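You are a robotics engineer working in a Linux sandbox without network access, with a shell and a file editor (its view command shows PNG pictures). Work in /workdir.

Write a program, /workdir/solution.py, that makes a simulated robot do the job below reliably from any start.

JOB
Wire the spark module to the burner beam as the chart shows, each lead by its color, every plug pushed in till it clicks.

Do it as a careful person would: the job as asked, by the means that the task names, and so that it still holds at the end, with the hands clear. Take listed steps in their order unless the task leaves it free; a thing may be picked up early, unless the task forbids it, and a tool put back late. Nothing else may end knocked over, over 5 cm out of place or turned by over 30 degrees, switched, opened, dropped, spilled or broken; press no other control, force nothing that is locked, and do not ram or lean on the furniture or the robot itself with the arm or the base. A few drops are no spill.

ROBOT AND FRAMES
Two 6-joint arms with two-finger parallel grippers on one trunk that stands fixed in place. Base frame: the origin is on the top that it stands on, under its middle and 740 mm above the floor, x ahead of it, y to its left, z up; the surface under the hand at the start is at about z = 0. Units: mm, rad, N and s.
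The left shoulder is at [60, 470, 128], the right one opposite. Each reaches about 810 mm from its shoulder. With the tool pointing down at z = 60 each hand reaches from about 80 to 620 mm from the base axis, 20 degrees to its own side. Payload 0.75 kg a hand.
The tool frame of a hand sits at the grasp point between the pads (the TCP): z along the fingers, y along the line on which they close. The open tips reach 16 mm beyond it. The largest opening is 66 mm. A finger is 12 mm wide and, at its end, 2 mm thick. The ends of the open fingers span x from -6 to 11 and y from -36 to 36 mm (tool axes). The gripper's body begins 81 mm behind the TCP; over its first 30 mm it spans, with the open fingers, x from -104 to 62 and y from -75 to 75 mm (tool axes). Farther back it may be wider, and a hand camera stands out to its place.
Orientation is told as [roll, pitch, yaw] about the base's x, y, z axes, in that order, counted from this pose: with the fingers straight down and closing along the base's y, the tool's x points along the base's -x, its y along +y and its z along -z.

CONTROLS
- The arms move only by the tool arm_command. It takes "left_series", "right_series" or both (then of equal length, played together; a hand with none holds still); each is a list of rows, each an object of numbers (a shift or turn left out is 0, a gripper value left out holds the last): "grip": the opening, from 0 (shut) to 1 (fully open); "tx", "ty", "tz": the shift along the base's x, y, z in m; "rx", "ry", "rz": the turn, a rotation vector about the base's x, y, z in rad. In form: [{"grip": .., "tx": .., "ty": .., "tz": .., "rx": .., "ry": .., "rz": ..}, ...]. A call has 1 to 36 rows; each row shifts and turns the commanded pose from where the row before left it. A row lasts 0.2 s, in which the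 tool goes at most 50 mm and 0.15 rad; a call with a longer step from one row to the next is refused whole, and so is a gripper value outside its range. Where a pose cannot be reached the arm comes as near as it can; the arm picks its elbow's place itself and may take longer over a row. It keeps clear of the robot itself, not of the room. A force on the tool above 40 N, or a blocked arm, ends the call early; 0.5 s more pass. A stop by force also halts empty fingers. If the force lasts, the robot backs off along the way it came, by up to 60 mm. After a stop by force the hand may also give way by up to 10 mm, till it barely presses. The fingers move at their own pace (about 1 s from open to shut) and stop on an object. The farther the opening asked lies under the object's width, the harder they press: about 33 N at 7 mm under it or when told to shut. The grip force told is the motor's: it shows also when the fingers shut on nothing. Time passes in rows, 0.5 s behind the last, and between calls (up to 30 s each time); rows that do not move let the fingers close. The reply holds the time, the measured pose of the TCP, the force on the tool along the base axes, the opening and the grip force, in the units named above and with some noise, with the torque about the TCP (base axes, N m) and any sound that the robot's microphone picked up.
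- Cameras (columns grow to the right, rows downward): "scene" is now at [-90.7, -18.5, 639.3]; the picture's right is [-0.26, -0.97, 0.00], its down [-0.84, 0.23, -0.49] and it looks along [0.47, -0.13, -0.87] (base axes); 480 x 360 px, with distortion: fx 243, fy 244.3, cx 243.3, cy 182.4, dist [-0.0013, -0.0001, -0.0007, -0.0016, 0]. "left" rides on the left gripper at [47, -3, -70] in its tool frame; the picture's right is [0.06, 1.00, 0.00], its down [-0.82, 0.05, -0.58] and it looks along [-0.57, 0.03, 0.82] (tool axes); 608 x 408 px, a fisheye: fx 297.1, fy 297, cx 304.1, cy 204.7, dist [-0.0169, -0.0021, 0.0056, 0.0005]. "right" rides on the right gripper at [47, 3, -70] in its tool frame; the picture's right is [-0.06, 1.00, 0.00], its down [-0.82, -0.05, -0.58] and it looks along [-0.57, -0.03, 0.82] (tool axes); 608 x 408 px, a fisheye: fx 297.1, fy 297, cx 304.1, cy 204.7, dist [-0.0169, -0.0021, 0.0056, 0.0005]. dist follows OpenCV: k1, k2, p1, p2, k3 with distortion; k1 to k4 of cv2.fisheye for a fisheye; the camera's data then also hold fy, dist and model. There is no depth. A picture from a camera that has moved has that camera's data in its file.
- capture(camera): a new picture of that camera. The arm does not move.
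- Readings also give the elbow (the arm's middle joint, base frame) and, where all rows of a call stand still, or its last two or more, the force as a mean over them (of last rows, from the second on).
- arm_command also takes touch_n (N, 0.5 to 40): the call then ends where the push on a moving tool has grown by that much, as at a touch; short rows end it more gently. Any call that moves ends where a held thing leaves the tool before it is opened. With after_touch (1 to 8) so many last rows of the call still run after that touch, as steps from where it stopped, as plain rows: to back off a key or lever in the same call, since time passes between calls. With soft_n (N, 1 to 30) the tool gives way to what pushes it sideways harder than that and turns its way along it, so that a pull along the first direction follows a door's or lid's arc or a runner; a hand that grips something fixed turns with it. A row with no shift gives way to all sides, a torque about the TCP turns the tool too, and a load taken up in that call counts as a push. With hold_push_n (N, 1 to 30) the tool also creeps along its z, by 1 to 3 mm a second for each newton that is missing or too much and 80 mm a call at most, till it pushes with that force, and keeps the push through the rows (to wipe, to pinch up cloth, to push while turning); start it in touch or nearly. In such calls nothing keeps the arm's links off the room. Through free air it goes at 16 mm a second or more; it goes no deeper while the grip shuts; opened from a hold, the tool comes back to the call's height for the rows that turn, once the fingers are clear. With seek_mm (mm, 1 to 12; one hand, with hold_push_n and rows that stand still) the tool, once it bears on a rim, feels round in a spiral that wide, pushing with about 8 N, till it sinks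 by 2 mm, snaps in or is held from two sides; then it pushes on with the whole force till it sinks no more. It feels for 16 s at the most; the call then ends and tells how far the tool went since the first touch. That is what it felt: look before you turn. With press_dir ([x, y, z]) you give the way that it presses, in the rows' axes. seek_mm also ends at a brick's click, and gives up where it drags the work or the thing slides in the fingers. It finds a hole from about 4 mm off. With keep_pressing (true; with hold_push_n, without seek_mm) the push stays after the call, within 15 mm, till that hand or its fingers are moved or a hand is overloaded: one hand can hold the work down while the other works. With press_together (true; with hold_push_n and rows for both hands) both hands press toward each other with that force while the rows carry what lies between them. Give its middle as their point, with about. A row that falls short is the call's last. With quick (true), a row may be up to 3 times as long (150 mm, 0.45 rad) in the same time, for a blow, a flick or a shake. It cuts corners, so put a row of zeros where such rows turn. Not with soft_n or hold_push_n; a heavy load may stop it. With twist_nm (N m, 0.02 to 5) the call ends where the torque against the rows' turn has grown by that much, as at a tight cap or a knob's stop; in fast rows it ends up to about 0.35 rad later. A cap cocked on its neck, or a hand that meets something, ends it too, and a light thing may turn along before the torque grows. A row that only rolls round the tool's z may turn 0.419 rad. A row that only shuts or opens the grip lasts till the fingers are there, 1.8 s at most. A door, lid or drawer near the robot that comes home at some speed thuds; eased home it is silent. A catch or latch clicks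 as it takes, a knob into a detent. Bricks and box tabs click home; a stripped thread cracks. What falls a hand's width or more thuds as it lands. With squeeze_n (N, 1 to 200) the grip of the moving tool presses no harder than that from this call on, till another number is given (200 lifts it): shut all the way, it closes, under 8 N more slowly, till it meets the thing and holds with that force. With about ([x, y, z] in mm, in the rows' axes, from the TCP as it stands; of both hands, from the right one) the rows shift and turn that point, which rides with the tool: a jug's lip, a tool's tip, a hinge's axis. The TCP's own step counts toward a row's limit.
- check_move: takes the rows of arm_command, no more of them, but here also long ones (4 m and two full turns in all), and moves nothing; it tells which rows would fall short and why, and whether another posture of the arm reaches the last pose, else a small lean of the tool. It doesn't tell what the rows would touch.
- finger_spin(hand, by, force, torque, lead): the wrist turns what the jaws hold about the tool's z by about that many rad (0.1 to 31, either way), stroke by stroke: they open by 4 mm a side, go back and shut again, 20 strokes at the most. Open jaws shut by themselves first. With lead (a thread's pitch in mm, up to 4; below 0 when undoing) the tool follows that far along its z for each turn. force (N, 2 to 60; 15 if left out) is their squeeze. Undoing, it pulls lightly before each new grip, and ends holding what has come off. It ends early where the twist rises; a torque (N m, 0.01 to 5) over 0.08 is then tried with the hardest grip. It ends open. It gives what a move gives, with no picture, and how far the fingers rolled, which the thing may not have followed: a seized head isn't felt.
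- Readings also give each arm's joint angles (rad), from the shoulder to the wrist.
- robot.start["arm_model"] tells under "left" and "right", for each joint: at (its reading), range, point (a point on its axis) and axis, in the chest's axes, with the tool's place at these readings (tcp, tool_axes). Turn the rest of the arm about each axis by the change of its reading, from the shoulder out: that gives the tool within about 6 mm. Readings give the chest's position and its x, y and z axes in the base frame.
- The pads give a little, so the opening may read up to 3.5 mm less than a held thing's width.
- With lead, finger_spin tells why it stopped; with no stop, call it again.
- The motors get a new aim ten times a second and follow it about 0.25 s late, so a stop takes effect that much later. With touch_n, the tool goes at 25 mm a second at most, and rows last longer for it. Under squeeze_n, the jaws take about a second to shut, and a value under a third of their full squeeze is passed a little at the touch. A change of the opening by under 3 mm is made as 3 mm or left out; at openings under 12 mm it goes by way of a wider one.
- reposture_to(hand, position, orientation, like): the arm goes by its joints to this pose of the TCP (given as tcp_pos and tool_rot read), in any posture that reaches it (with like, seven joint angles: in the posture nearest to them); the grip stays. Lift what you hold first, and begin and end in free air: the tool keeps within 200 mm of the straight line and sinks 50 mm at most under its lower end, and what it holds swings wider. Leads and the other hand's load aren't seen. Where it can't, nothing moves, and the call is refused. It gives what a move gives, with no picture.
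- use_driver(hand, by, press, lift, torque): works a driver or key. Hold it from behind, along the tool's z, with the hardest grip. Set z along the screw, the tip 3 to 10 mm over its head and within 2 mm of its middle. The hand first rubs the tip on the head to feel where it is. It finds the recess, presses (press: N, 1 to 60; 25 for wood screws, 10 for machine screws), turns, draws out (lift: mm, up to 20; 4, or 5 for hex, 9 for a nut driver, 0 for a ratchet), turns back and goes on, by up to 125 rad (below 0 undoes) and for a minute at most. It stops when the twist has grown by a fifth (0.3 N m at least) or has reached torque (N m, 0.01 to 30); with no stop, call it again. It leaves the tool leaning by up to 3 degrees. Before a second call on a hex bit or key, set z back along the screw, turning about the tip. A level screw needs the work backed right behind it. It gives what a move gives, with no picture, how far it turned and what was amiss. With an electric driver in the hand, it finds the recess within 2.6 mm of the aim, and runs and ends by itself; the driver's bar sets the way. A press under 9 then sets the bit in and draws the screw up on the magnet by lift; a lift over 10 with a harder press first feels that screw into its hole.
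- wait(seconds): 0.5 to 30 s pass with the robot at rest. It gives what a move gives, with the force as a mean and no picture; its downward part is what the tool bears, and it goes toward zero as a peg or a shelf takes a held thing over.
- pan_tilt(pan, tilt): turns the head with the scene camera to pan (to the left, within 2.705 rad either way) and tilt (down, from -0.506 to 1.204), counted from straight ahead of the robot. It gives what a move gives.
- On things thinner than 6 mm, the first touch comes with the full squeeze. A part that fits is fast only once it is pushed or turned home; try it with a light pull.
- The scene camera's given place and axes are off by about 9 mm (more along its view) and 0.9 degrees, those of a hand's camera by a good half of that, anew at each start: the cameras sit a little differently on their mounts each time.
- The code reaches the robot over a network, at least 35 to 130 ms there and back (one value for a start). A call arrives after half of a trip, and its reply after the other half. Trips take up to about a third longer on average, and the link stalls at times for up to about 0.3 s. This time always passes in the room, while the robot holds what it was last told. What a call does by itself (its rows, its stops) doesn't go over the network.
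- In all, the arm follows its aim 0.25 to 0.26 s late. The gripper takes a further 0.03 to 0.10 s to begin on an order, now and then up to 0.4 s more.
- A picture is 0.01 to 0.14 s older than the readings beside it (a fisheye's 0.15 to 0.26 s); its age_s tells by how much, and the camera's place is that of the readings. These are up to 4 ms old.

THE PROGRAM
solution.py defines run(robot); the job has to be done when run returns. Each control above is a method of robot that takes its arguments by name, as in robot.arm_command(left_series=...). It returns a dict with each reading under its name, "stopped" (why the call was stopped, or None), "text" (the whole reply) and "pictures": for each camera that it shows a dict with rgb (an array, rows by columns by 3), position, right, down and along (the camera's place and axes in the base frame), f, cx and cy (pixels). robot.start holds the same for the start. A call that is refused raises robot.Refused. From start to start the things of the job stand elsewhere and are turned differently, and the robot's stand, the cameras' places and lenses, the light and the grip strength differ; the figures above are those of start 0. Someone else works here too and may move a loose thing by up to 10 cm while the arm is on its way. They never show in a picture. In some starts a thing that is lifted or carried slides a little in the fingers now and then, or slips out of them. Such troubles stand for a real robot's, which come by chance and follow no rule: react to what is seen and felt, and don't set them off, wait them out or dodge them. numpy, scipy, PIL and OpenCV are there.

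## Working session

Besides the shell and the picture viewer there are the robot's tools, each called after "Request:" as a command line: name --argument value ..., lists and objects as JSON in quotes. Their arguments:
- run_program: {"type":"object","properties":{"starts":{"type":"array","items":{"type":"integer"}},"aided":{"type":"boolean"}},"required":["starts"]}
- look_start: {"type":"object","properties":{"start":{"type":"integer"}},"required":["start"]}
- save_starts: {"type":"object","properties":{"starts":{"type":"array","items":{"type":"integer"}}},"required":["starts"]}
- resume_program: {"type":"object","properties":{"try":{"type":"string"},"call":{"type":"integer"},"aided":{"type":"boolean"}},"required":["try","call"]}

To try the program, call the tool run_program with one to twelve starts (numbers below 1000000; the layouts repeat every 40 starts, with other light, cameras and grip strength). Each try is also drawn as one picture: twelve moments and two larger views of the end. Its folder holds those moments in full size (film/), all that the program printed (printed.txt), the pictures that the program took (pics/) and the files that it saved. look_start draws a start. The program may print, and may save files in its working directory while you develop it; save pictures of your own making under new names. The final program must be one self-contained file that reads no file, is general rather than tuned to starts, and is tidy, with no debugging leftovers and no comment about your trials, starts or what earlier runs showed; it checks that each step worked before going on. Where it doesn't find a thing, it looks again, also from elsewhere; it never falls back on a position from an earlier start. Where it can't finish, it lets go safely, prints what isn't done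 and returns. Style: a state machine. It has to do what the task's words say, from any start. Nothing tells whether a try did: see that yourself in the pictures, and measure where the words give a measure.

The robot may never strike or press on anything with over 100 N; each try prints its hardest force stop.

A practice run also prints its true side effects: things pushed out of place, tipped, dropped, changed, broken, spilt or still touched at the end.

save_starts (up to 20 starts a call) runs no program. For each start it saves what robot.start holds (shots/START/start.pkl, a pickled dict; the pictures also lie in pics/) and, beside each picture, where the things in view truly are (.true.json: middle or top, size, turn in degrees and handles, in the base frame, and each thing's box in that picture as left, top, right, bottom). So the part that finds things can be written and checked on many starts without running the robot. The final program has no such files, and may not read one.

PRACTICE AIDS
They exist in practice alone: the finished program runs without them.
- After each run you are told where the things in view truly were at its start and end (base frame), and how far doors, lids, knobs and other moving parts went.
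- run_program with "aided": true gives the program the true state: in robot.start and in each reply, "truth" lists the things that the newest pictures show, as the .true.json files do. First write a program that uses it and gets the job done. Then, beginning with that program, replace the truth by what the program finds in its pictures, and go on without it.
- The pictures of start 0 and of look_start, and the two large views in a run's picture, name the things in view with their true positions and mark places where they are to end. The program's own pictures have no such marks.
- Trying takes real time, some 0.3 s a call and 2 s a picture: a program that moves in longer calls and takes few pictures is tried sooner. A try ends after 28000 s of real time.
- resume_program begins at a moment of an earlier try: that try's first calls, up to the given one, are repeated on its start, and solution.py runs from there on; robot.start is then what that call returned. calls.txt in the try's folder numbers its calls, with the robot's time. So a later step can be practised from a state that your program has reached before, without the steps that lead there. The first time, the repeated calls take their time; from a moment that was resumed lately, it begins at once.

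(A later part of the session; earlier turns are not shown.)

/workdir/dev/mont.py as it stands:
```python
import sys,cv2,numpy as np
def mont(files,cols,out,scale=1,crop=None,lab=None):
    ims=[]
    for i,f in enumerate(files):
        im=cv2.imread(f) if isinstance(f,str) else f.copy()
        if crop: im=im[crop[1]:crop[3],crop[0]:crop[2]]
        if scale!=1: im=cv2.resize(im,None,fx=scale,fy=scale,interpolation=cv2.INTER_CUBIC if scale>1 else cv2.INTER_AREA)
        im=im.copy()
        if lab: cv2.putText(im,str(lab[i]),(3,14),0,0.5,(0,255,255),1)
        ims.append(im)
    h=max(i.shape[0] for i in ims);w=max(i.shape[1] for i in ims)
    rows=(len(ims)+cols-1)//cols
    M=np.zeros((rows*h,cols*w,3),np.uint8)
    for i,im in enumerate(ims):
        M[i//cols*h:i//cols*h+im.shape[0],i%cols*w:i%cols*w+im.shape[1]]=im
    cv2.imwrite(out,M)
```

View /workdir/v/a.png

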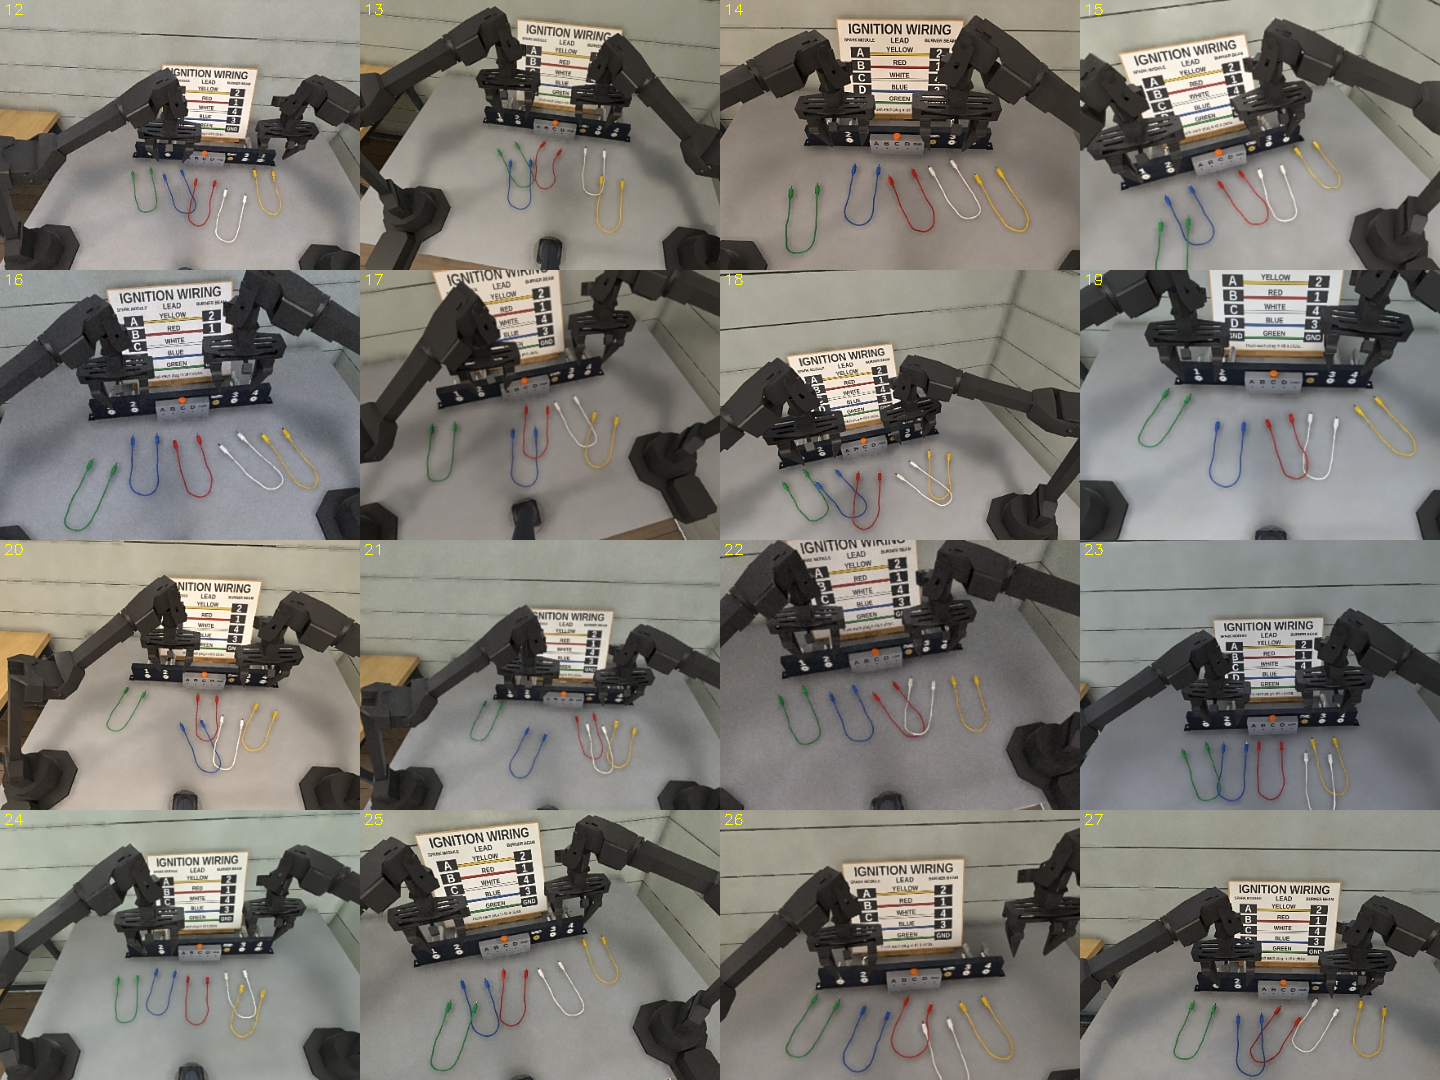

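```bash
cd /workdir; cat > dev/base.py <<'E'
import numpy as np, pickle, cv2, time
from scipy.spatial.transform import Rotation as Rot
R0=np.diag([-1.,1,-1])
LOG=[]
def rpy(r): return Rot.from_euler('xyz',r).as_matrix()
class Bot:
    def __init__(s,robot):
        s.r=robot; s.last=robot.start; s.note(robot.start,'start')
    def note(s,rep,tag):
        s.last=rep
        d={k:v for k,v in rep.items() if k!='pictures'}
        d['tag']=tag
        d['pictures']={c:dict(p) for c,p in (rep.get('pictures') or {}).items()}
        LOG.append(d)
        return rep
    def pose(s,h):
        return np.array(s.st[h+'_tcp_pos']),rpy(s.st[h+'_tool_rot'])
    @property
    def st(s):
        for d in LOG[::-1]:
            if 'left_tcp_pos' in d: return d
    def rel(s,h,d=(0,0,0),rv=(0,0,0),n=None,grip=None,still=0,tag='',**kw):
        d=np.array(d,float);rv=np.array(rv,float)
        n=n or int(max(1,np.ceil(np.linalg.norm(d)/40),np.ceil(np.linalg.norm(rv)/0.12)))
        row=dict(zip(['tx','ty','tz','rx','ry','rz'],[float(x) for x in np.r_[d/1000/n,rv/n]]))
        if grip is not None: row['grip']=grip
        t=time.time()
        rep=s.r.arm_command(**{h+'_series':[dict(row) for _ in range(n)]+[{'tx':0.0} for _ in range(still)]},**kw)
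        s.note(rep,tag)
        print(tag,h,'d',d.round(1),'->',rep[h+'_tcp_pos'],rep[h+'_tool_rot'],'F',rep[h+'_force'],'w',rep[h+'_grip_width'],rep['stopped'],list(rep.get('pictures') or []),'t',rep['time_s'],round(time.time()-t,1))
        return rep
    def to(s,h,p,r=(0,0,0),**kw):
        p0,R=s.pose(h)
        return s.rel(h,np.array(p)-p0,Rot.from_matrix(rpy(r)@R.T).as_rotvec(),**kw)
    def cap(s,c,tag=''):
        t=time.time()
        rep=s.r.capture(camera=c); s.note(rep,tag); print('cap',c,tag,round(time.time()-t,1)); return rep['pictures'][c]
def dump(): pickle.dump(LOG,open('log.pkl','wb'))
E
cat > dev/e1.py <<'E'
def run(robot):
    b=Bot(robot)
    try:
        print([a for a in dir(robot) if not a.startswith('_')])
        rep=b.to('left',[330,60,200],tag='a'); print(rep['text']); print(rep.keys())
        b.rel('left',tag='zero')
        b.rel('left',tag='zero')
        b.cap('left'); print(b.last['text'], b.last.keys())
        b.to('left',[380,100,100],tag='b'); b.cap('left')
        b.to('left',[384,100,40],tag='c'); b.cap('left')
        b.to('left',[400,30,70],[0,-0.3,0],tag='c'); b.cap('left')
        b.to('left',[400,-50,70],[0,-0.3,0],tag='c'); b.cap('left')
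        b.to('left',[350,-50,120],[0,-0.5,0],tag='c'); b.cap('left')
        b.to('left',[300,250,200],[0,0,0],tag='c'); b.cap('left')
        b.to('right',[380,-200,100],[0,0,0],tag='c'); b.cap('right')
        b.to('right',[400,-120,70],[0,-0.3,0],tag='c'); b.cap('right')
        b.to('right',[300,-120,150],[0,-0.5,0],tag='c'); b.cap('right')
        b.to('right',[300,-350,200],[0,0,0],tag='c'); b.cap('scene')
    finally: dump()
E
cat dev/base.py dev/e1.py > solution.py
```

```text
(no output)
```

Request:
run_program --starts '[0]' --aided true

```text
start 0: the program ran to its end; ended at 18 s after 24 calls; force stops 0; side effects: none; picture: runs/004_start0/film.png
truly, at the start (base frame, mm): red lead middle [256.0, -71.0, 3.0]; red plug middle [377.0, -47.0, 7.0], turned -97.0 degrees; red plug middle [367.0, -126.0, 7.0], turned -97.0 degrees; yellow lead middle [127.0, -283.0, 3.0]; yellow plug middle [239.0, -232.0, 7.0], turned -84.0 degrees; yellow plug middle [248.0, -311.0, 7.0], turned -84.0 degrees; blue lead middle [269.0, 55.0, 3.0]; blue plug middle [384.0, 100.0, 7.0], turned -88.0 degrees; blue plug middle [387.0, 19.0, 7.0], turned -88.0 degrees; white lead middle [295.0, -246.0, 3.0]; white plug middle [425.0, -228.0, 6.0], turned -114.0 degrees; white plug middle [393.0, -300.0, 7.0], turned -114.0 degrees; green lead middle [199.0, 203.0, 3.0]; green plug middle [322.0, 213.0, 7.0], turned -104.0 degrees; green plug middle [303.0, 136.0, 7.0], turned -104.0 degrees
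truly, at the end (base frame, mm): red lead middle [256.0, -71.0, 3.0]; red plug middle [377.0, -47.0, 7.0], turned -97.0 degrees; red plug middle [367.0, -126.0, 7.0], turned -97.0 degrees; yellow lead middle [127.0, -283.0, 3.0]; yellow plug middle [239.0, -232.0, 7.0], turned -84.0 degrees; yellow plug middle [248.0, -311.0, 7.0], turned -84.0 degrees; blue lead middle [269.0, 55.0, 3.0]; blue plug middle [384.0, 100.0, 7.0], turned -88.0 degrees; blue plug middle [387.0, 19.0, 7.0], turned -88.0 degrees; white lead middle [295.0, -246.0, 3.0]; white plug middle [425.0, -228.0, 6.0], turned -114.0 degrees; white plug middle [393.0, -300.0, 7.0], turned -114.0 degrees; green lead middle [199.0, 203.0, 3.0]; green plug middle [322.0, 213.0, 7.0], turned -104.0 degrees; green plug middle [303.0, 136.0, 7.0], turned -104.0 degrees
0.2, -0.19, 0.05]
right_grip_width: 66.0
right_gripper_force: 0.1
right_joint angles: [0.649, -0.105, 0.0, 1.464, 0.0, 1.792, 0.649]
right_elbow: [82.0, -453.1, 432.9]
left joints allow a turn about the tool's z of: [4.014, -1.92]
chest position: [0.0, 0.1, 128.0]
chest axes: [[1.0, 0.0, 0.0], [0.0, 1.0, 0.0], [0.0, 0.0, 1.0]]
head pan, tilt: [-0.26, 1.063]
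dict_keys(['stopped', 'text', 'time_s', 'left_tcp_pos', 'left_tool_rot', 'left_force', 'left_wrist_torque', 'left_grip_width', 'left_gripper_force', 'left_joint angles', 'left_elbow', 'right_tcp_pos', 'right_tool_rot', 'right_force', 'right_wrist_torque', 'right_grip_width', 'right_gripper_force', 'right_joint angles', 'right_elbow', "left joints allow a turn about the tool's z of", 'chest position', 'chest axes', 'head pan, tilt', 'truth', 'pictures'])
zero left d [0. 0. 0.] -> [329.9, 58.6, 190.0] [0.019, 0.012, 0.002] F [10.1, -16.4, 6.4] w 66.0 None [] t 1.8 0.7
zero left d [0. 0. 0.] -> [329.9, 58.7, 190.0] [0.019, 0.012, 0.002] F [9.5, -15.8, 5.2] w 66.0 None [] t 2.6 0.5
cap left  1.0
taken dict_keys(['stopped', 'text', 'taken', 'truth', 'pictures'])
b left d [ 50.1  41.3 -90. ] -> [378.0, 103.1, 105.1] [-0.01, 0.002, -0.005] F [9.0, -9.9, 1.6] w 66.0 None [] t 3.8 0.6
cap left  0.9
c left d [  6.   -3.1 -65.1] -> [383.2, 100.6, 54.2] [-0.025, -0.021, 0.001] F [3.1, -3.1, 3.1] w 66.0 None [] t 4.8 0.4
cap left  0.8
c left d [ 16.8 -70.6  15.8] -> [398.6, 34.3, 63.2] [0.007, -0.288, -0.001] F [-8.9, 14.2, -2.2] w 66.0 None [] t 6.1 0.6
cap left  0.9
c left d [  1.4 -84.3   6.8] -> [403.9, -47.1, 66.1] [0.007, -0.302, 0.004] F [-4.3, 9.6, 0.5] w 66.0 None [] t 7.4 0.5
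cap left  0.8
c left d [-53.9  -2.9  53.9] -> [348.6, -51.4, 101.2] [0.04, -0.48, -0.028] F [7.7, -19.3, 1.6] w 66.0 None [] t 8.5 0.6
cap left  0.8
c left d [-48.6 301.4  98.8] -> [302.7, 242.8, 223.3] [-0.032, -0.024, 0.023] F [7.1, -7.9, 3.6] w 66.0 None [] t 11.0 1.1
cap left  0.8
c right d [  65.6   77.  -195.9] -> [378.4, -202.3, 104.7] [0.005, -0.008, 0.0] F [0.3, -1.1, 3.0] w 66.0 None [] t 12.8 0.8
cap right  0.9
c right d [ 21.6  82.3 -34.7] -> [397.4, -123.8, 64.5] [-0.012, -0.284, 0.004] F [-7.5, -9.1, 0.6] w 66.0 None [] t 14.1 0.6
cap right  0.8
c right d [-97.4   3.8  85.5] -> [304.8, -114.3, 139.4] [-0.016, -0.501, 0.01] F [5.0, 9.8, -0.4] w 66.0 None [] t 15.5 0.5
cap right  0.8
c right d [  -4.8 -235.7   60.6] -> [298.5, -349.5, 206.8] [0.01, 0.005, -0.012] F [0.8, 0.2, -5.1] w 66.0 None [] t 17.6 1.0
cap scene  0.5
```

```bash
cd /workdir; ls runs/004_start0 runs/004_start0/pics; head -30 runs/004_start0/printed.txt; cat runs/004_start0/calls.txt | head -8; cd dev; python3 -c "
from mont import *
import glob
f=sorted(glob.glob('../runs/004_start0/pics/*.png'))
print(f)
f=[x for x in f if '000_' not in x]
mont(f[:6],2,'../v/a.png');mont(f[6:],2,'../v/b.png')
"
```

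```text
runs/004_start0:
calls.txt
film
film.png
log.pkl
pics
printed.txt
solution.py

runs/004_start0/pics:
000_left.json
000_left.png
000_right.json
000_right.png
000_scene.json
000_scene.png
004_left.json
004_left.png
006_left.json
006_left.png
008_left.json
008_left.png
011_left.json
011_left.png
013_left.json
013_left.png
015_left.json
015_left.png
017_left.json
017_left.png
020_right.json
020_right.png
022_right.json
022_right.png
024_right.json
024_right.png
026_scene.json
026_scene.png
['Refused', 'start']
a left d [ 41.9  27.2 -41.4] -> [329.8, 57.9, 190.7] [0.021, 0.014, 0.0] F [11.1, -16.7, 5.8] w 66.0 None [] t 1.0 1.0
time_s: 1.0
left_tcp_pos: [329.8, 57.9, 190.7]
left_tool_rot: [0.021, 0.014, 0.0]
left_force: [11.1, -16.7, 5.8]
left_wrist_torque: [0.18, 0.1, 0.08]
left_grip_width: 66.0
left_gripper_force: 0.1
left_joint angles: [0.991, 0.513, 0.0, 0.96, 0.0, 1.695, 0.991]
left_elbow: [169.0, 303.9, 360.1]
right_tcp_pos: [314.7, -277.0, 295.7]
right_tool_rot: [-0.007, 0.007, 0.0]
right_force: [-0.1, -1.2, -1.8]
right_wrist_torque: [0.2, -0.19, 0.05]
right_grip_width: 66.0
right_gripper_force: 0.1
right_joint angles: [0.649, -0.105, 0.0, 1.464, 0.0, 1.792, 0.649]
right_elbow: [82.0, -453.1, 432.9]
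left joints allow a turn about the tool's z of: [4.014, -1.92]
chest position: [0.0, 0.1, 128.0]
chest axes: [[1.0, 0.0, 0.0], [0.0, 1.0, 0.0], [0.0, 0.0, 1.0]]
head pan, tilt: [-0.26, 1.063]
dict_keys(['stopped', 'text', 'time_s', 'left_tcp_pos', 'left_tool_rot', 'left_force', 'left_wrist_torque', 'left_grip_width', 'left_gripper_force', 'left_joint angles', 'left_elbow', 'right_tcp_pos', 'right_tool_rot', 'right_force', 'right_wrist_torque', 'right_grip_width', 'right_gripper_force', 'right_joint angles', 'right_elbow', "left joints allow a turn about the tool's z of", 'chest position', 'chest axes', 'head pan, tilt', 'truth', 'pictures'])
zero left d [0. 0. 0.] -> [329.9, 58.6, 190.0] [0.019, 0.012, 0.002] F [10.1, -16.4, 6.4] w 66.0 None [] t 1.8 0.7
zero left d [0. 0. 0.] -> [329.9, 58.7, 190.0] [0.019, 0.012, 0.002] F [9.5, -15.8, 5.2] w 66.0 None [] t 2.6 0.5
cap left  1.0
taken dict_keys(['stopped', 'text', 'taken', 'truth', 'pictures'])
b left d [ 50.1  41.3 -90. ] -> [378.0, 103.1, 105.1] [-0.01, 0.002, -0.005] F [9.0, -9.9, 1.6] w 66.0 None [] t 3.8 0.6
cap left  0.9
1 1.0 s arm_command
2 1.8 s arm_command
3 2.6 s arm_command
4 2.6 s capture
5 3.8 s arm_command
6 3.9 s capture
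7 4.8 s arm_command
8 4.9 s capture
['../runs/004_start0/pics/000_left.png', '../runs/004_start0/pics/000_right.png', '../runs/004_start0/pics/000_scene.png', '../runs/004_start0/pics/004_left.png', '../runs/004_start0/pics/006_left.png', '../runs/004_start0/pics/008_left.png', '../runs/004_start0/pics/011_left.png', '../runs/004_start0/pics/013_left.png', '../runs/004_start0/pics/015_left.png', '../runs/004_start0/pics/017_left.png', '../runs/004_start0/pics/020_right.png', '../runs/004_start0/pics/022_right.png', '../runs/004_start0/pics/024_right.png', '../runs/004_start0/pics/026_scene.png']
```

View /workdir/v/a.png

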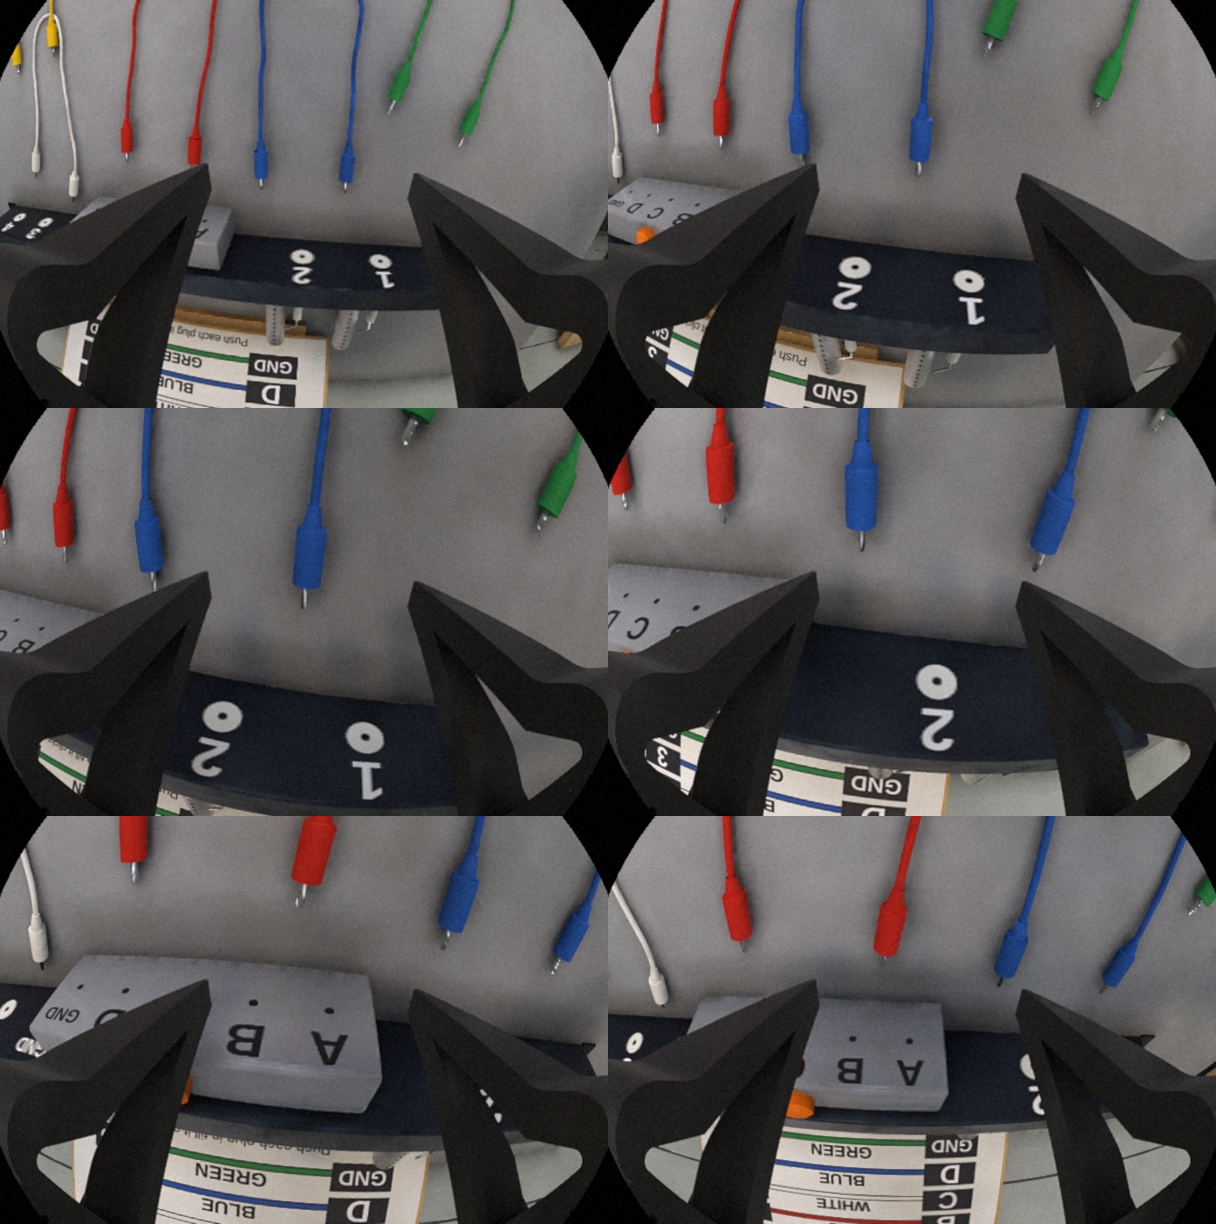

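View /workdir/v/b.png

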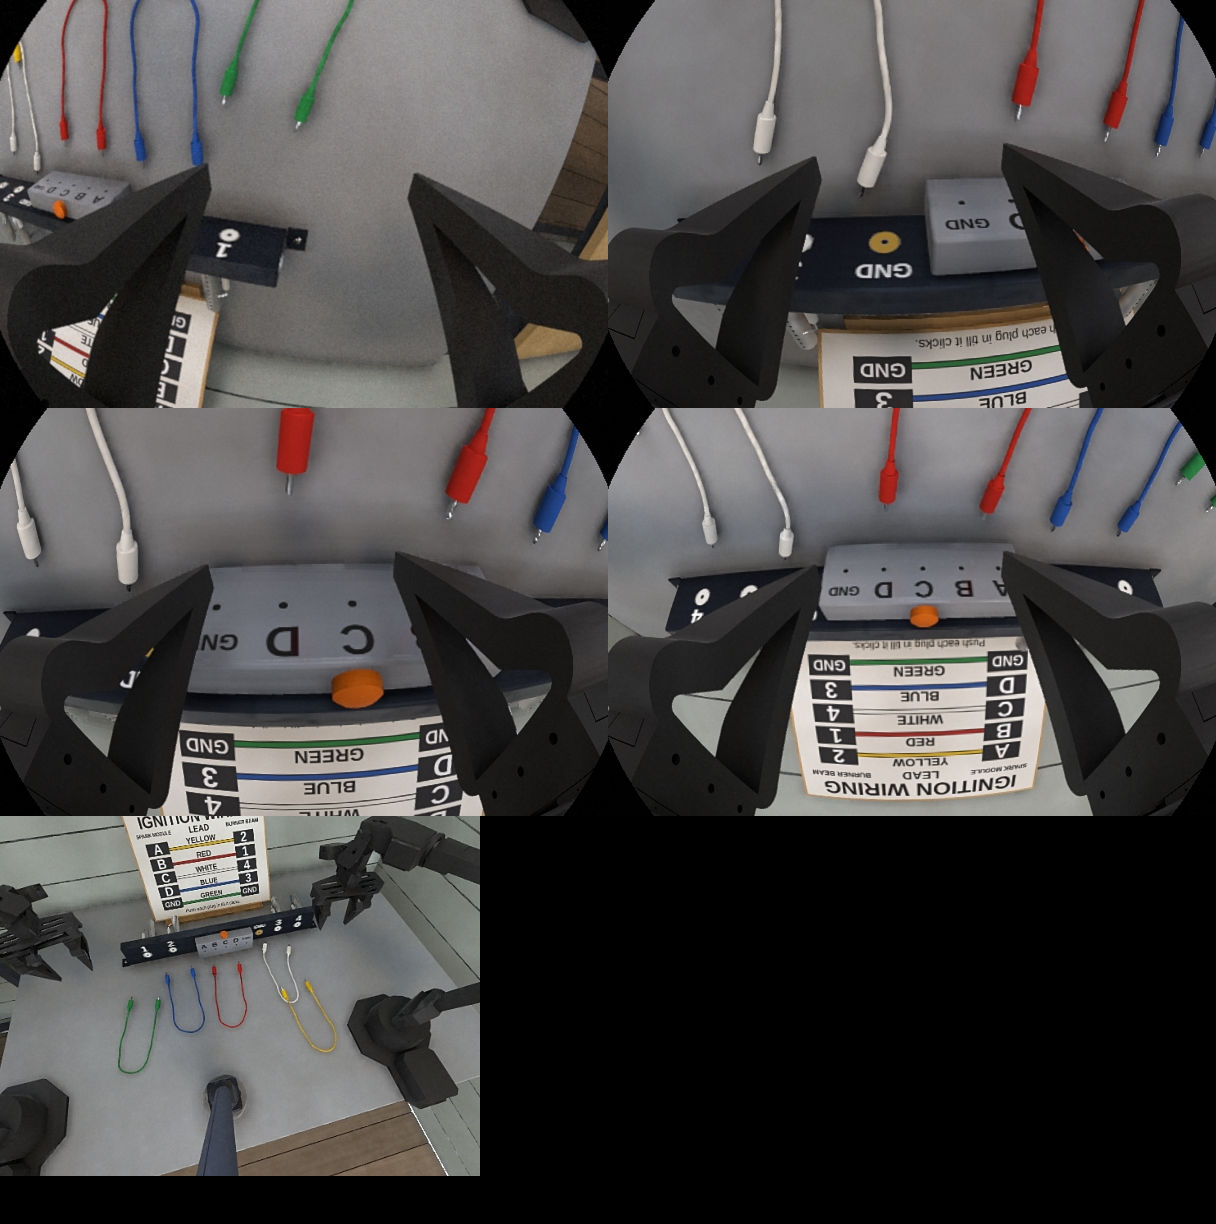

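```bash
cd /workdir; cat > dev/kin.py <<'E'
import numpy as np
from scipy.spatial.transform import Rotation as Rot
R0=np.diag([-1.,1,-1])
def rv2R(v): return Rot.from_rotvec(v).as_matrix()
def R2rv(R): return Rot.from_matrix(R).as_rotvec()
def rpy(r): return Rot.from_euler('xyz',r).as_matrix()
IDX=[0,1,3,4,5,6]
class Kin:
    def __init__(s,start,h):
        m=start['arm_model'][h]; C=np.array(start['chest axes']).T; c=np.array(start['chest position'])
        s.at=np.array(m['at'])[IDX]; s.pt=np.array(m['point'])[IDX]@C.T+c
        s.ax=np.array(m['axis'])[IDX]@C.T; s.ax/=np.linalg.norm(s.ax,axis=1)[:,None]
        s.rng=np.array(m['range'])[IDX]
        s.p0=C@np.array(m['tcp'])+c; U,_,V=np.linalg.svd(C@np.array(m['tool_axes']).T); s.R0=U@V
    def fk(s,q,jac=False):
        R=np.eye(3);t=np.zeros(3);A=[];P=[]
        for i in range(6):
            A.append(R@s.ax[i]);P.append(R@s.pt[i]+t)
            Ri=rv2R(s.ax[i]*(q[i]-s.at[i]))
            t=t+R@(s.pt[i]-Ri@s.pt[i]);R=R@Ri
        p=R@s.p0+t;Rt=R@s.R0
        if not jac: return p,Rt
        A=np.array(A);P=np.array(P)
        return p,Rt,np.vstack([np.cross(A,p-P).T,A.T])
    def ik(s,p,R,q):
        q=np.array(q,float)
        for _ in range(60):
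            p1,R1,J=s.fk(q,True); e=np.r_[p-p1,200*R2rv(R@R1.T)]
            if np.abs(e).max()<1e-3: break
            J=J*np.array([1,1,1,200,200,200])[:,None]
            dq=np.linalg.solve(J.T@J+4*np.eye(6),J.T@e)
            q+=dq/max(1,np.abs(dq).max()/0.3)
            q=np.clip(q,s.rng[:,0],s.rng[:,1])
        return q,np.abs(e).max()
E
cat > dev/e2.py <<'E'
def run(robot):
    b=Bot(robot); rng=np.random.default_rng(1)
    try:
        for h,sg in (('left',1),('right',-1)):
            K=Kin(robot.start,h)
            cp,cR=b.pose(h); cR=R0.copy()
            def go(p,R,**kw):
                nonlocal cp,cR
                b.rel(h,p-cp,R2rv(R@cR.T),**kw); cp,cR=p,R
                LOG[-1]['cmd']=(h,cp,cR)
            if h=='left': b.rel('right',[0,-100,0]); b.rel('right',[0,100,0])
            base=np.array([370,sg*90-40,110.])
            R=rpy([0,-0.5,0])@R0
            go(base,R)
            q,_=K.ik(cp,cR,np.array(b.st[h+'_joint angles'])[IDX])
            if h=='left':
                for k in list(range(1,9))+list(range(7,-9,-1))+list(range(-7,1)):
                    go(*K.fk(q+k*0.007*np.array([1,1,-1,1.5,1.5,1.5])),still=2,tag='ramp')
            for i in range(14):
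                p=base+rng.uniform(-1,1,3)*[40,70,30]
                go(p,rpy(rng.uniform(-1,1,3)*[.2,.2,.3]+[0,-.4,0])@R0,still=2,tag='rand'); b.cap(h)
            go(np.array([300,sg*330,200.]),R0)
    finally: dump()
E
cat dev/base.py dev/kin.py dev/e2.py > solution.py
```

```text
(no output)
```

Request:
run_program --starts '[0]' --aided true

```text
start 0: the program ran to its end; ended at 93 s after 94 calls; force stops 0; side effects: none; picture: runs/005_start0/film.png
truly, at the start (base frame, mm): red lead middle [256.0, -71.0, 3.0]; red plug middle [377.0, -47.0, 7.0], turned -97.0 degrees; red plug middle [367.0, -126.0, 7.0], turned -97.0 degrees; yellow lead middle [127.0, -283.0, 3.0]; yellow plug middle [239.0, -232.0, 7.0], turned -84.0 degrees; yellow plug middle [248.0, -311.0, 7.0], turned -84.0 degrees; blue lead middle [269.0, 55.0, 3.0]; blue plug middle [384.0, 100.0, 7.0], turned -88.0 degrees; blue plug middle [387.0, 19.0, 7.0], turned -88.0 degrees; white lead middle [295.0, -246.0, 3.0]; white plug middle [425.0, -228.0, 6.0], turned -114.0 degrees; white plug middle [393.0, -300.0, 7.0], turned -114.0 degrees; green lead middle [199.0, 203.0, 3.0]; green plug middle [322.0, 213.0, 7.0], turned -104.0 degrees; green plug middle [303.0, 136.0, 7.0], turned -104.0 degrees
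truly, at the end (base frame, mm): red lead middle [256.0, -71.0, 3.0]; red plug middle [377.0, -47.0, 7.0], turned -97.0 degrees; red plug middle [367.0, -126.0, 7.0], turned -97.0 degrees; yellow lead middle [127.0, -283.0, 3.0]; yellow plug middle [239.0, -232.0, 7.0], turned -84.0 degrees; yellow plug middle [248.0, -311.0, 7.0], turned -84.0 degrees; blue lead middle [269.0, 55.0, 3.0]; blue plug middle [384.0, 100.0, 7.0], turned -88.0 degrees; blue plug middle [387.0, 19.0, 7.0], turned -88.0 degrees; white lead middle [295.0, -246.0, 3.0]; white plug middle [425.0, -228.0, 6.0], turned -114.0 degrees; white plug middle [393.0, -300.0, 7.0], turned -114.0 degrees; green lead middle [199.0, 203.0, 3.0]; green plug middle [322.0, 213.0, 7.0], turned -104.0 degrees; green plug middle [303.0, 136.0, 7.0], turned -104.0 degrees
nd left d [-5.4 64.8  4.3] -> [393.1, 105.0, 111.0] [-0.082, -0.263, -0.182] F [8.7, -11.5, 0.6] w 66.0 None [] t 64.7 0.7
cap left  1.0
 left d [-96.1 226.   80.4] -> [302.9, 327.7, 204.5] [0.005, 0.009, -0.002] F [7.8, -4.8, 3.3] w 66.0 None [] t 66.7 0.8
 right d [  55.5  148.1 -185.7] -> [368.5, -131.0, 114.3] [0.0, -0.494, -0.004] F [0.7, 1.3, 4.9] w 66.0 None [] t 68.7 0.8
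rand right d [ 26.5 -61.2  19.5] -> [392.6, -190.2, 122.5] [-0.159, -0.438, -0.096] F [-3.0, -3.7, -3.9] w 66.0 None [] t 70.1 0.7
cap right  1.0
rand right d [-11.2  16.2 -25.8] -> [383.6, -175.3, 106.5] [-0.201, -0.494, -0.045] F [1.1, 0.4, 3.9] w 66.0 None [] t 71.3 0.5
cap right  1.0
rand right d [-46.8  63.6  -0.9] -> [337.1, -112.9, 90.4] [0.056, -0.328, -0.038] F [6.0, 10.2, -0.8] w 66.0 None [] t 73.0 0.6
cap right  1.0
rand right d [60.9 -0.1 25.8] -> [394.4, -110.7, 126.0] [-0.074, -0.373, -0.171] F [-7.6, -10.2, -2.2] w 66.0 None [] t 74.6 0.6
cap right  1.3
rand right d [ 10.3 -54.4 -33.2] -> [406.5, -164.2, 83.2] [-0.19, -0.471, 0.164] F [6.6, 11.0, -1.3] w 66.0 None [] t 76.3 0.7
cap right  1.0
rand right d [-23.9 -16.    7.2] -> [383.8, -179.7, 92.5] [-0.05, -0.319, -0.016] F [7.4, 7.9, -2.6] w 66.0 None [] t 77.9 0.6
cap right  1.0
rand right d [-8.9 99.5 21. ] -> [374.0, -84.0, 121.4] [-0.063, -0.41, -0.075] F [-5.6, -10.7, -2.5] w 66.0 None [] t 79.6 0.7
cap right  0.9
rand right d [-38.1 -89.1 -26.6] -> [335.7, -171.2, 88.2] [-0.105, -0.459, 0.063] F [5.6, 10.1, -1.0] w 66.0 None [] t 81.2 0.6
cap right  1.0
rand right d [69.  80.  30.4] -> [403.3, -90.9, 126.2] [0.096, -0.359, 0.251] F [-8.6, -9.2, -2.5] w 66.0 None [] t 82.9 0.6
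cap right  1.2
rand right d [-22.6 -38.4 -42.8] -> [384.3, -128.2, 87.0] [0.0, -0.518, -0.222] F [1.4, -0.1, 3.1] w 66.0 None [] t 84.9 0.7
cap right  1.5
rand right d [-14.7  39.9  13.1] -> [368.3, -92.2, 96.6] [0.095, -0.393, -0.206] F [-5.6, -10.7, -2.2] w 66.0 None [] t 86.4 0.5
cap right  1.0
rand right d [ 36.7 -53.7   0. ] -> [404.0, -142.8, 83.7] [0.108, -0.525, 0.157] F [5.9, 9.9, -1.8] w 66.0 None [] t 88.2 0.7
cap right  1.0
rand right d [-62.2  -1.3  -3.8] -> [345.1, -144.7, 84.1] [0.124, -0.424, 0.286] F [6.5, 8.2, -2.5] w 66.0 None [] t 89.7 0.5
cap right  1.0
rand right d [35.  42.2 17.4] -> [377.6, -105.2, 109.5] [-0.078, -0.433, 0.265] F [-5.1, -9.9, -3.0] w 66.0 None [] t 91.1 0.5
cap right  1.2
 right d [ -80.  -227.1   88.7] -> [302.0, -324.8, 196.7] [-0.008, 0.007, 0.007] F [7.2, 4.3, 2.5] w 66.0 None [] t 93.3 0.8
```

```bash
cd /workdir/dev; cat > a1.py <<'E'
from kin import *
import pickle
np.set_printoptions(precision=1,suppress=True,linewidth=200)
L=pickle.load(open('../runs/005_start0/log.pkl','rb'))
K={h:Kin(L[0],h) for h in ('left','right')}
X={h:[] for h in K}
for d in L:
    if 'cmd' not in d: continue
    h,cp,cR=d['cmd']; k=K[h]
    q=np.array(d[h+'_joint angles'])[IDX]
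    p,R,J=k.fk(q,True)
    qm,_=k.ik(np.array(d[h+'_tcp_pos']),rpy(d[h+'_tool_rot'])@R0,q)
    qc,e=k.ik(cp,cR,q)
    tau=J.T@np.r_[np.array(d[h+'_force'])/1000,d[h+'_wrist_torque']]
    X[h].append(np.r_[qc-q,tau])
    print(h[0],d['tag'],'fkerr',p-d[h+'_tcp_pos'],'qc',(qc*1000).round().astype(int),'lag',(qc-q)*1000,'tau',np.array2string(tau,precision=2))
for h in X:
    A=np.array(X[h])
    for i in range(6): 
        c=np.polyfit(A[:,i],A[:,6+i],1); print(h,i,'k %.1f off %.1f mrad res %.3f'%(c[0],-c[1]/c[0]*1000,np.std(np.polyval(c,A[:,i])-A[:,6+i])))
E
python3 a1.py
```

```text
l  fkerr [-0.1  0.   0.3] qc [1099  451 1413 -502 1090 1292] lag [  3.   -4.8   4.7 -18.7 -19.6  17.8] tau [ 0.91 -0.88 -3.01 -0.28 -1.79  0.01]
l ramp fkerr [0.1 0.4 0.4] qc [1106  458 1406 -491 1101 1302] lag [ 3.   2.2 -8.3 -2.2 -2.1  9.3] tau [-0.39  0.   -0.65 -0.28 -0.58 -0.05]
l ramp fkerr [ 0.5  0.6 -0.1] qc [1113  465 1399 -481 1111 1313] lag [  5.    9.2 -15.3  -5.7  -7.6  15.8] tau [-0.96  1.33  2.69  0.12  1.32 -0.09]
l ramp fkerr [-0.6 -0.1 -0.2] qc [1120  472 1392 -470 1122 1323] lag [  1.   15.2 -15.3  -1.2  -7.1  16.3] tau [-1.67  0.67  3.73  0.06  2.43 -0.06]
l ramp fkerr [ 0.  -0.3 -0. ] qc [1127  479 1385 -460 1132 1334] lag [  3.   16.2 -16.3  -2.7  -5.6  17.8] tau [-1.13  1.11  3.94  0.33  2.33 -0.05]
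l ramp fkerr [-0.3  0.4  0.1] qc [1134  486 1378 -449 1143 1344] lag [  3.   17.2 -17.3  -4.2  -5.1  11.3] tau [-1.64  0.99  3.56  0.03  2.2  -0.07]
l ramp fkerr [-0.2  0.  -0.3] qc [1141  493 1371 -439 1153 1355] lag [  3.   18.2 -20.3  -3.7  -1.6  12.8] tau [-1.36  1.07  4.29  0.27  2.66 -0.02]
l ramp fkerr [-0.2  0.  -0.5] qc [1148  500 1364 -428 1164 1365] lag [  1.   13.2 -13.3  -0.2  -9.1  14.3] tau [-0.97  0.81  2.55  0.14  1.49  0.01]
l ramp fkerr [-0.6 -0.1  0. ] qc [1155  507 1357 -418 1174 1376] lag [  1.   17.2 -18.3  -0.7  -5.6  14.8] tau [-1.43  1.53  4.28  0.24  2.5  -0.03]
l ramp fkerr [0.3 0.3 0.3] qc [1148  500 1364 -428 1164 1365] lag [ -2.   10.2 -10.3 -11.2 -16.1   5.3] tau [-0.48  0.6   2.13  0.23  1.53  0.03]
l ramp fkerr [0.4 0.2 0.2] qc [1141  493 1371 -439 1153 1355] lag [ -2.    3.2  -3.3  -7.7 -17.6   8.8] tau [ 0.25  0.11  0.25  0.15  0.3  -0.01]
l ramp fkerr [0.5 0.4 0.3] qc [1134  486 1378 -449 1143 1344] lag [  0.   -3.8   2.7  -9.2 -14.1  11.3] tau [ 0.85 -1.07 -3.04 -0.23 -1.7   0.04]
l ramp fkerr [ 0.6  0.5 -0. ] qc [1127  479 1385 -460 1132 1334] lag [  0.  -10.8  -1.3  -5.7 -10.6   8.8] tau [ 1.07 -0.61 -3.5  -0.26 -2.26 -0.02]
l ramp fkerr [ 0.1 -0.1  0.1] qc [1120  472 1392 -470 1122 1323] lag [ -4.  -16.8   3.7  -6.2 -18.1   5.3] tau [ 1.11 -0.75 -3.64 -0.24 -2.35  0.05]
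l ramp fkerr [-0.3  0.1 -0.1] qc [1113  465 1399 -481 1111 1313] lag [ -1.  -21.8   5.7 -14.7 -17.6  17.8] tau [ 1.8  -0.18 -3.67 -0.03 -2.62  0.04]
l ramp fkerr [0.5 0.6 0.3] qc [1106  458 1406 -491 1101 1302] lag [ -2.  -21.8   5.7  -9.2 -20.1  10.3] tau [ 1.7  -0.27 -3.92 -0.15 -2.73  0.06]
l ramp fkerr [-0.   0.1  0.3] qc [1099  451 1413 -502 1090 1292] lag [ -4.  -21.8   5.7  -9.7 -21.6   5.8] tau [ 1.32 -0.28 -4.21 -0.3  -2.9   0.03]
l ramp fkerr [-0.2  0.1 -0.1] qc [1092  444 1420 -512 1080 1281] lag [ -4.  -21.8   2.7  -9.2 -16.1   9.3] tau [ 1.61 -0.41 -4.03 -0.2  -2.73  0.06]
l ramp fkerr [-0.2 -0.3  0.3] qc [1085  437 1427 -523 1069 1271] lag [ -2.  -19.8   0.7 -11.7 -10.6  15.8] tau [ 1.29 -0.14 -3.82 -0.28 -2.63  0.04]
l ramp fkerr [-0.4 -0.1 -0.6] qc [1078  430 1434 -533 1059 1260] lag [ -2.  -21.8   2.7 -13.2 -14.1  12.3] tau [ 1.67  0.01 -3.32 -0.08 -2.37  0.04]
l ramp fkerr [-0.1  0.3 -0. ] qc [1071  423 1441 -544 1048 1250] lag [ -2.  -16.8   0.7 -14.7 -12.6  15.8] tau [ 1.53 -0.38 -3.8  -0.2  -2.53  0.08]
l ramp fkerr [ 0.4  0.7 -0.3] qc [1064  416 1448 -554 1038 1239] lag [ -2.  -21.8   5.7 -11.2 -21.1  12.3] tau [ 1.67 -0.13 -3.4  -0.13 -2.34  0.06]
l ramp fkerr [0.3 0.2 0. ] qc [1057  409 1455 -565 1027 1229] lag [ -1.  -21.8   5.7 -14.7 -14.6  17.8] tau [ 1.82 -0.2  -3.85 -0.2  -2.66  0.05]
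l ramp fkerr [-0.3 -0.1  0.3] qc [1050  402 1462 -575 1017 1218] lag [ -1.  -19.8   4.7 -18.2 -14.1  14.3] tau [ 1.25  0.14 -3.4  -0.25 -2.41  0.08]
l ramp fkerr [0.  0.5 0.5] qc [1043  395 1469 -586 1006 1208] lag [  1.  -19.8   5.7 -16.7 -16.6  20.8] tau [ 1.33 -0.04 -3.64 -0.27 -2.48  0.08]
l ramp fkerr [ 0.2  0.4 -0. ] qc [1050  402 1462 -575 1017 1218] lag [  6.  -12.8  -2.3 -10.2  -6.1  21.3] tau [ 0.46  0.62 -1.47 -0.25 -1.45 -0.07]
l ramp fkerr [-0.3 -0.2 -0.1] qc [1057  409 1455 -565 1027 1229] lag [ 3.  -5.8 -8.3 -4.7 -7.6 18.8] tau [-1.18  1.32  1.81  0.01  0.69 -0.05]
l ramp fkerr [-0.3  0.1 -0.1] qc [1064  416 1448 -554 1038 1239] lag [  6.    1.2 -11.3 -13.2  -6.1  26.3] tau [-1.18  1.95  3.02  0.27  1.28 -0.04]
l ramp fkerr [0.5 0.6 0. ] qc [1071  423 1441 -544 1048 1250] lag [  3.    8.2 -11.3  -5.7 -12.6  15.8] tau [-1.14  1.78  4.02  0.46  2.05 -0.04]
l ramp fkerr [-0.  -0.2  0.7] qc [1078  430 1434 -533 1059 1260] lag [  3.   15.2 -11.3  -6.2  -7.1  17.3] tau [-1.54  1.38  4.07  0.3   2.31 -0.04]
l ramp fkerr [ 0.2  0.3 -0.5] qc [1085  437 1427 -523 1069 1271] lag [  5.   16.2 -13.3  -7.7  -7.6  19.8] tau [-1.8   0.66  3.26  0.03  2.14 -0.08]
l ramp fkerr [ 0.4 -0.2  0.3] qc [1092  444 1420 -512 1080 1281] lag [  5.   16.2 -11.3 -11.2  -7.1  23.3] tau [-1.13  1.14  4.25  0.47  2.56 -0.03]
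l ramp fkerr [ 0. -0. -0.] qc [1099  451 1413 -502 1090 1292] lag [  1.   13.2 -11.3  -2.7  -9.6  12.8] tau [-1.2   1.01  3.8   0.31  2.27 -0.04]
l rand fkerr [-0.1 -0.1 -0.4] qc [1056  396 1581 -554 1131 1286] lag [ -1.6 -16.1   4.7 -14.7 -10.5  14.5] tau [ 1.03 -0.   -3.57 -0.32 -2.73  0.06]
l rand fkerr [-0.2  0.2  0.1] qc [ 960  481 1312 -159 1030 1013] lag [ -2.1  14.8 -11.3  -3.9 -24.2   8.4] tau [-0.06  1.43  4.53  0.2   3.09 -0.02]
l rand fkerr [-0.3 -0.2  0.6] qc [1090  302 1710 -589  902 1344] lag [  5.8 -10.4   2.6 -17.7 -10.8  26.3] tau [ 1.2  -0.03 -3.41 -0.3  -2.06  0.01]
l rand fkerr [-0.1  0.4 -0.3] qc [1149  545 1178 -404 1290 1507] lag [  1.7  11.4 -10.6   1.2 -10.2  12.5] tau [-1.34  1.73  4.7   0.34  3.03  0.01]
l rand fkerr [-0.3 -0.6 -0.7] qc [1022  443 1432 -555 1085 1498] lag [ -3.2 -20.   -0.8 -14.4  -8.8  12.9] tau [ 1.58  0.51 -3.51 -0.13 -2.7   0.06]
l rand fkerr [ 0.6  0.4 -0.2] qc [1117  902  548 -373 1722 1335] lag [  1.8  20.6 -37.8   1.5   7.9   2.1] tau [-1.61  3.02  4.98  0.22  4.42  0.03]
l rand fkerr [ 0.1  0.3 -0.2] qc [1101  354 1542 -332 1005 1426] lag [ -0.3 -19.8   6.1  -6.4 -21.4  14.4] tau [ 1.17 -0.25 -4.08 -0.17 -2.64 -0.01]
l rand fkerr [ 0.2  0.5 -0.3] qc [1093  633 1003 -381 1389 1292] lag [ -1.4  13.5 -15.6 -10.9  -5.8   7.1] tau [-0.92  2.17  4.92  0.6   3.39  0.08]
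l rand fkerr [-0.2  0.4  0.1] qc [1145  394 1479 -556 1303 1517] lag [  2.1 -16.3   2.3  -5.9 -13.1  19.7] tau [ 0.87 -0.23 -3.59 -0.56 -2.57  0.01]
l rand fkerr [ 0.2  0.6 -1. ] qc [1135  827  626 -289 1707 1098] lag [ -1.4  14.7 -22.4  -0.6  -2.7   2.2] tau [-1.33  2.91  5.24  0.11  4.45  0.06]
l rand fkerr [ 0.1  0.  -0.8] qc [1126  782  749 -270 1540 1005] lag [ -2.6 -23.  -13.7  -1.1  -5.5   0.3] tau [ 1.37 -2.12 -5.33 -0.16 -4.58  0.02]
l rand fkerr [-0.5 -0.1 -0.2] qc [1168  450 1376 -586 1323 1358] lag [ -0.2 -19.4   1.8  -9.9 -16.2  18.6] tau [ 1.69 -0.08 -3.91 -0.42 -2.93 -0.05]
l rand fkerr [-0.  -0.1 -0.2] qc [ 988  506 1268 -273 1088 1300] lag [ -2.4  14.3 -15.1  -2.4 -15.    4.7] tau [-0.45  1.59  4.38  0.26  3.01  0.01]
l rand fkerr [-0.1 -0.5  0.9] qc [ 871  323 1531 -126 1001  735] lag [ -2.2 -17.3   6.   -7.3 -19.9   6.8] tau [ 0.6  -0.25 -3.95 -0.03 -2.54  0.  ]
l  fkerr [-0.5  0.3 -0.1] qc [ 528 -262 1945    0 1459  527] lag [ -0.7 -15.8  29.5  -1.6 -24.6   0.4] tau [ 0.06 -0.51 -3.36 -0.04 -2.11 -0.  ]
r  fkerr [-0.1  0.3 -0.1] qc [1008  233 1752 -524  943 1275] lag [ -0.6   8.3   5.1 -11.1 -14.9   7.6] tau [ 0.03 -2.   -1.79 -0.36 -0.16  0.01]
r rand fkerr [-0.2  0.3 -0.2] qc [ 892  214 1700 -497 1146 1222] lag [-10.1 -15.2  -2.3  -0.3  -8.9  -1.4] tau [-0.3   1.51  2.35  0.37  0.76 -0.01]
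r rand fkerr [0.1 0.4 0.5] qc [ 965  275 1724 -585 1126 1316] lag [ -3.6   5.9   2.8  -2.3 -10.4   4.6] tau [-0.35 -1.45 -1.18 -0.4   0.14  0.02]
r rand fkerr [-0.   0.2 -0. ] qc [1018  231 1736 -305  947 1194] lag [ -4.9 -28.7   1.2   8.9  -9.3 -14. ] tau [ 0.58  0.2  -3.16 -0.24 -1.96 -0.  ]
r rand fkerr [-0.   0.1 -0.2] qc [ 961  417 1371 -391 1272 1256] lag [-8.1 -0.1 -7.8 -4.4 -3.6  2.7] tau [-0.56  0.82  3.61  0.55  2.22  0.  ]
r rand fkerr [0.  0.3 0.3] qc [ 908  279 1746 -579  947 1098] lag [ -7.6 -30.3   8.4  -7.3 -11.3  -2. ] tau [ 1.58  0.27 -3.34 -0.08 -2.19  0.08]
r rand fkerr [-0.2 -0.3 -0.3] qc [ 849  203 1774 -329  996 1037] lag [ -8.1 -25.7   2.2   2.8  -1.9  -3.3] tau [ 0.48  0.46 -2.88 -0.22 -2.31  0.01]
r rand fkerr [-0.1  0.5  0.3] qc [1042  423 1388 -428 1222 1258] lag [-2.3  2.  -7.6 -6.1 -3.1  3.2] tau [-1.05  1.08  3.65  0.37  2.16 -0.03]
r rand fkerr [-0.2  0.2 -0.2] qc [1026  130 1940 -548  936 1298] lag [ -8.8 -25.    4.   -2.1 -12.    0.8] tau [ 0.95  0.16 -3.26 -0.29 -1.94  0.04]
r rand fkerr [ 0.3 -0.2  0.1] qc [ 875  335 1501 -149  956  669] lag [-10.2   2.8  -7.2  10.3  -3.7 -15.3] tau [ 0.12  1.04  3.97  0.21  2.25 -0.01]
r rand fkerr [-0.1 -0.1  0.2] qc [1006  351 1672 -577 1018 1511] lag [-4.6  3.6  2.6  1.6 -3.  -3.5] tau [-0.41 -1.68 -1.37 -0.39 -0.34  0.04]
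r rand fkerr [0.4 0.1 0.5] qc [1016  357 1579 -389  999 1383] lag [-3.2  2.7 -6.3  5.2 -6.1 -3.4] tau [-1.13  1.2   3.99  0.24  2.19  0.02]
r rand fkerr [0.2 0.2 0.1] qc [ 852  190 1885 -432  591  975] lag [ -9.7 -31.8   5.2   6.4 -12.5  -8.5] tau [ 1.35  0.62 -2.78 -0.03 -1.66 -0.01]
r rand fkerr [ 0.  -0.3 -0.4] qc [ 916   90 2000 -243  624  767] lag [ -0.1 -27.1   5.2  -0.5  -3.   -3.4] tau [ 0.3   0.48 -2.8  -0.19 -1.85 -0.06]
r rand fkerr [-0.5  0.3 -0.4] qc [ 994  308 1619 -425  972  945] lag [ -1.    4.1 -11.4  -6.1  -0.2   3. ] tau [-1.23  1.39  3.93  0.4   2.01  0.08]
r  fkerr [0.2 0.3 0. ] qc [ 528 -262 1945    0 1460  527] lag [-15.2 -23.1  10.7   3.3   2.7 -11. ] tau [-0.01 -0.37 -2.97 -0.07 -1.91  0.  ]
left 0 k -247.9 off 1.0 mrad res 1.038
left 1 k 49.2 off -13.0 mrad res 0.670
left 2 k -273.6 off -5.8 mrad res 2.104
left 3 k 20.0 off -7.2 mrad res 0.239
left 4 k 204.2 off -10.5 mrad res 2.132
left 5 k -2.3 off 15.1 mrad res 0.045
right 0 k -78.3 off -5.8 mrad res 0.741
right 1 k -14.2 off 5.3 mrad res 1.030
right 2 k -442.8 off -0.3 mrad res 1.165
right 3 k -2.6 off -3.7 mrad res 0.307
right 4 k 88.2 off -4.5 mrad res 1.738
right 5 k 1.3 off -11.4 mrad res 0.034
```

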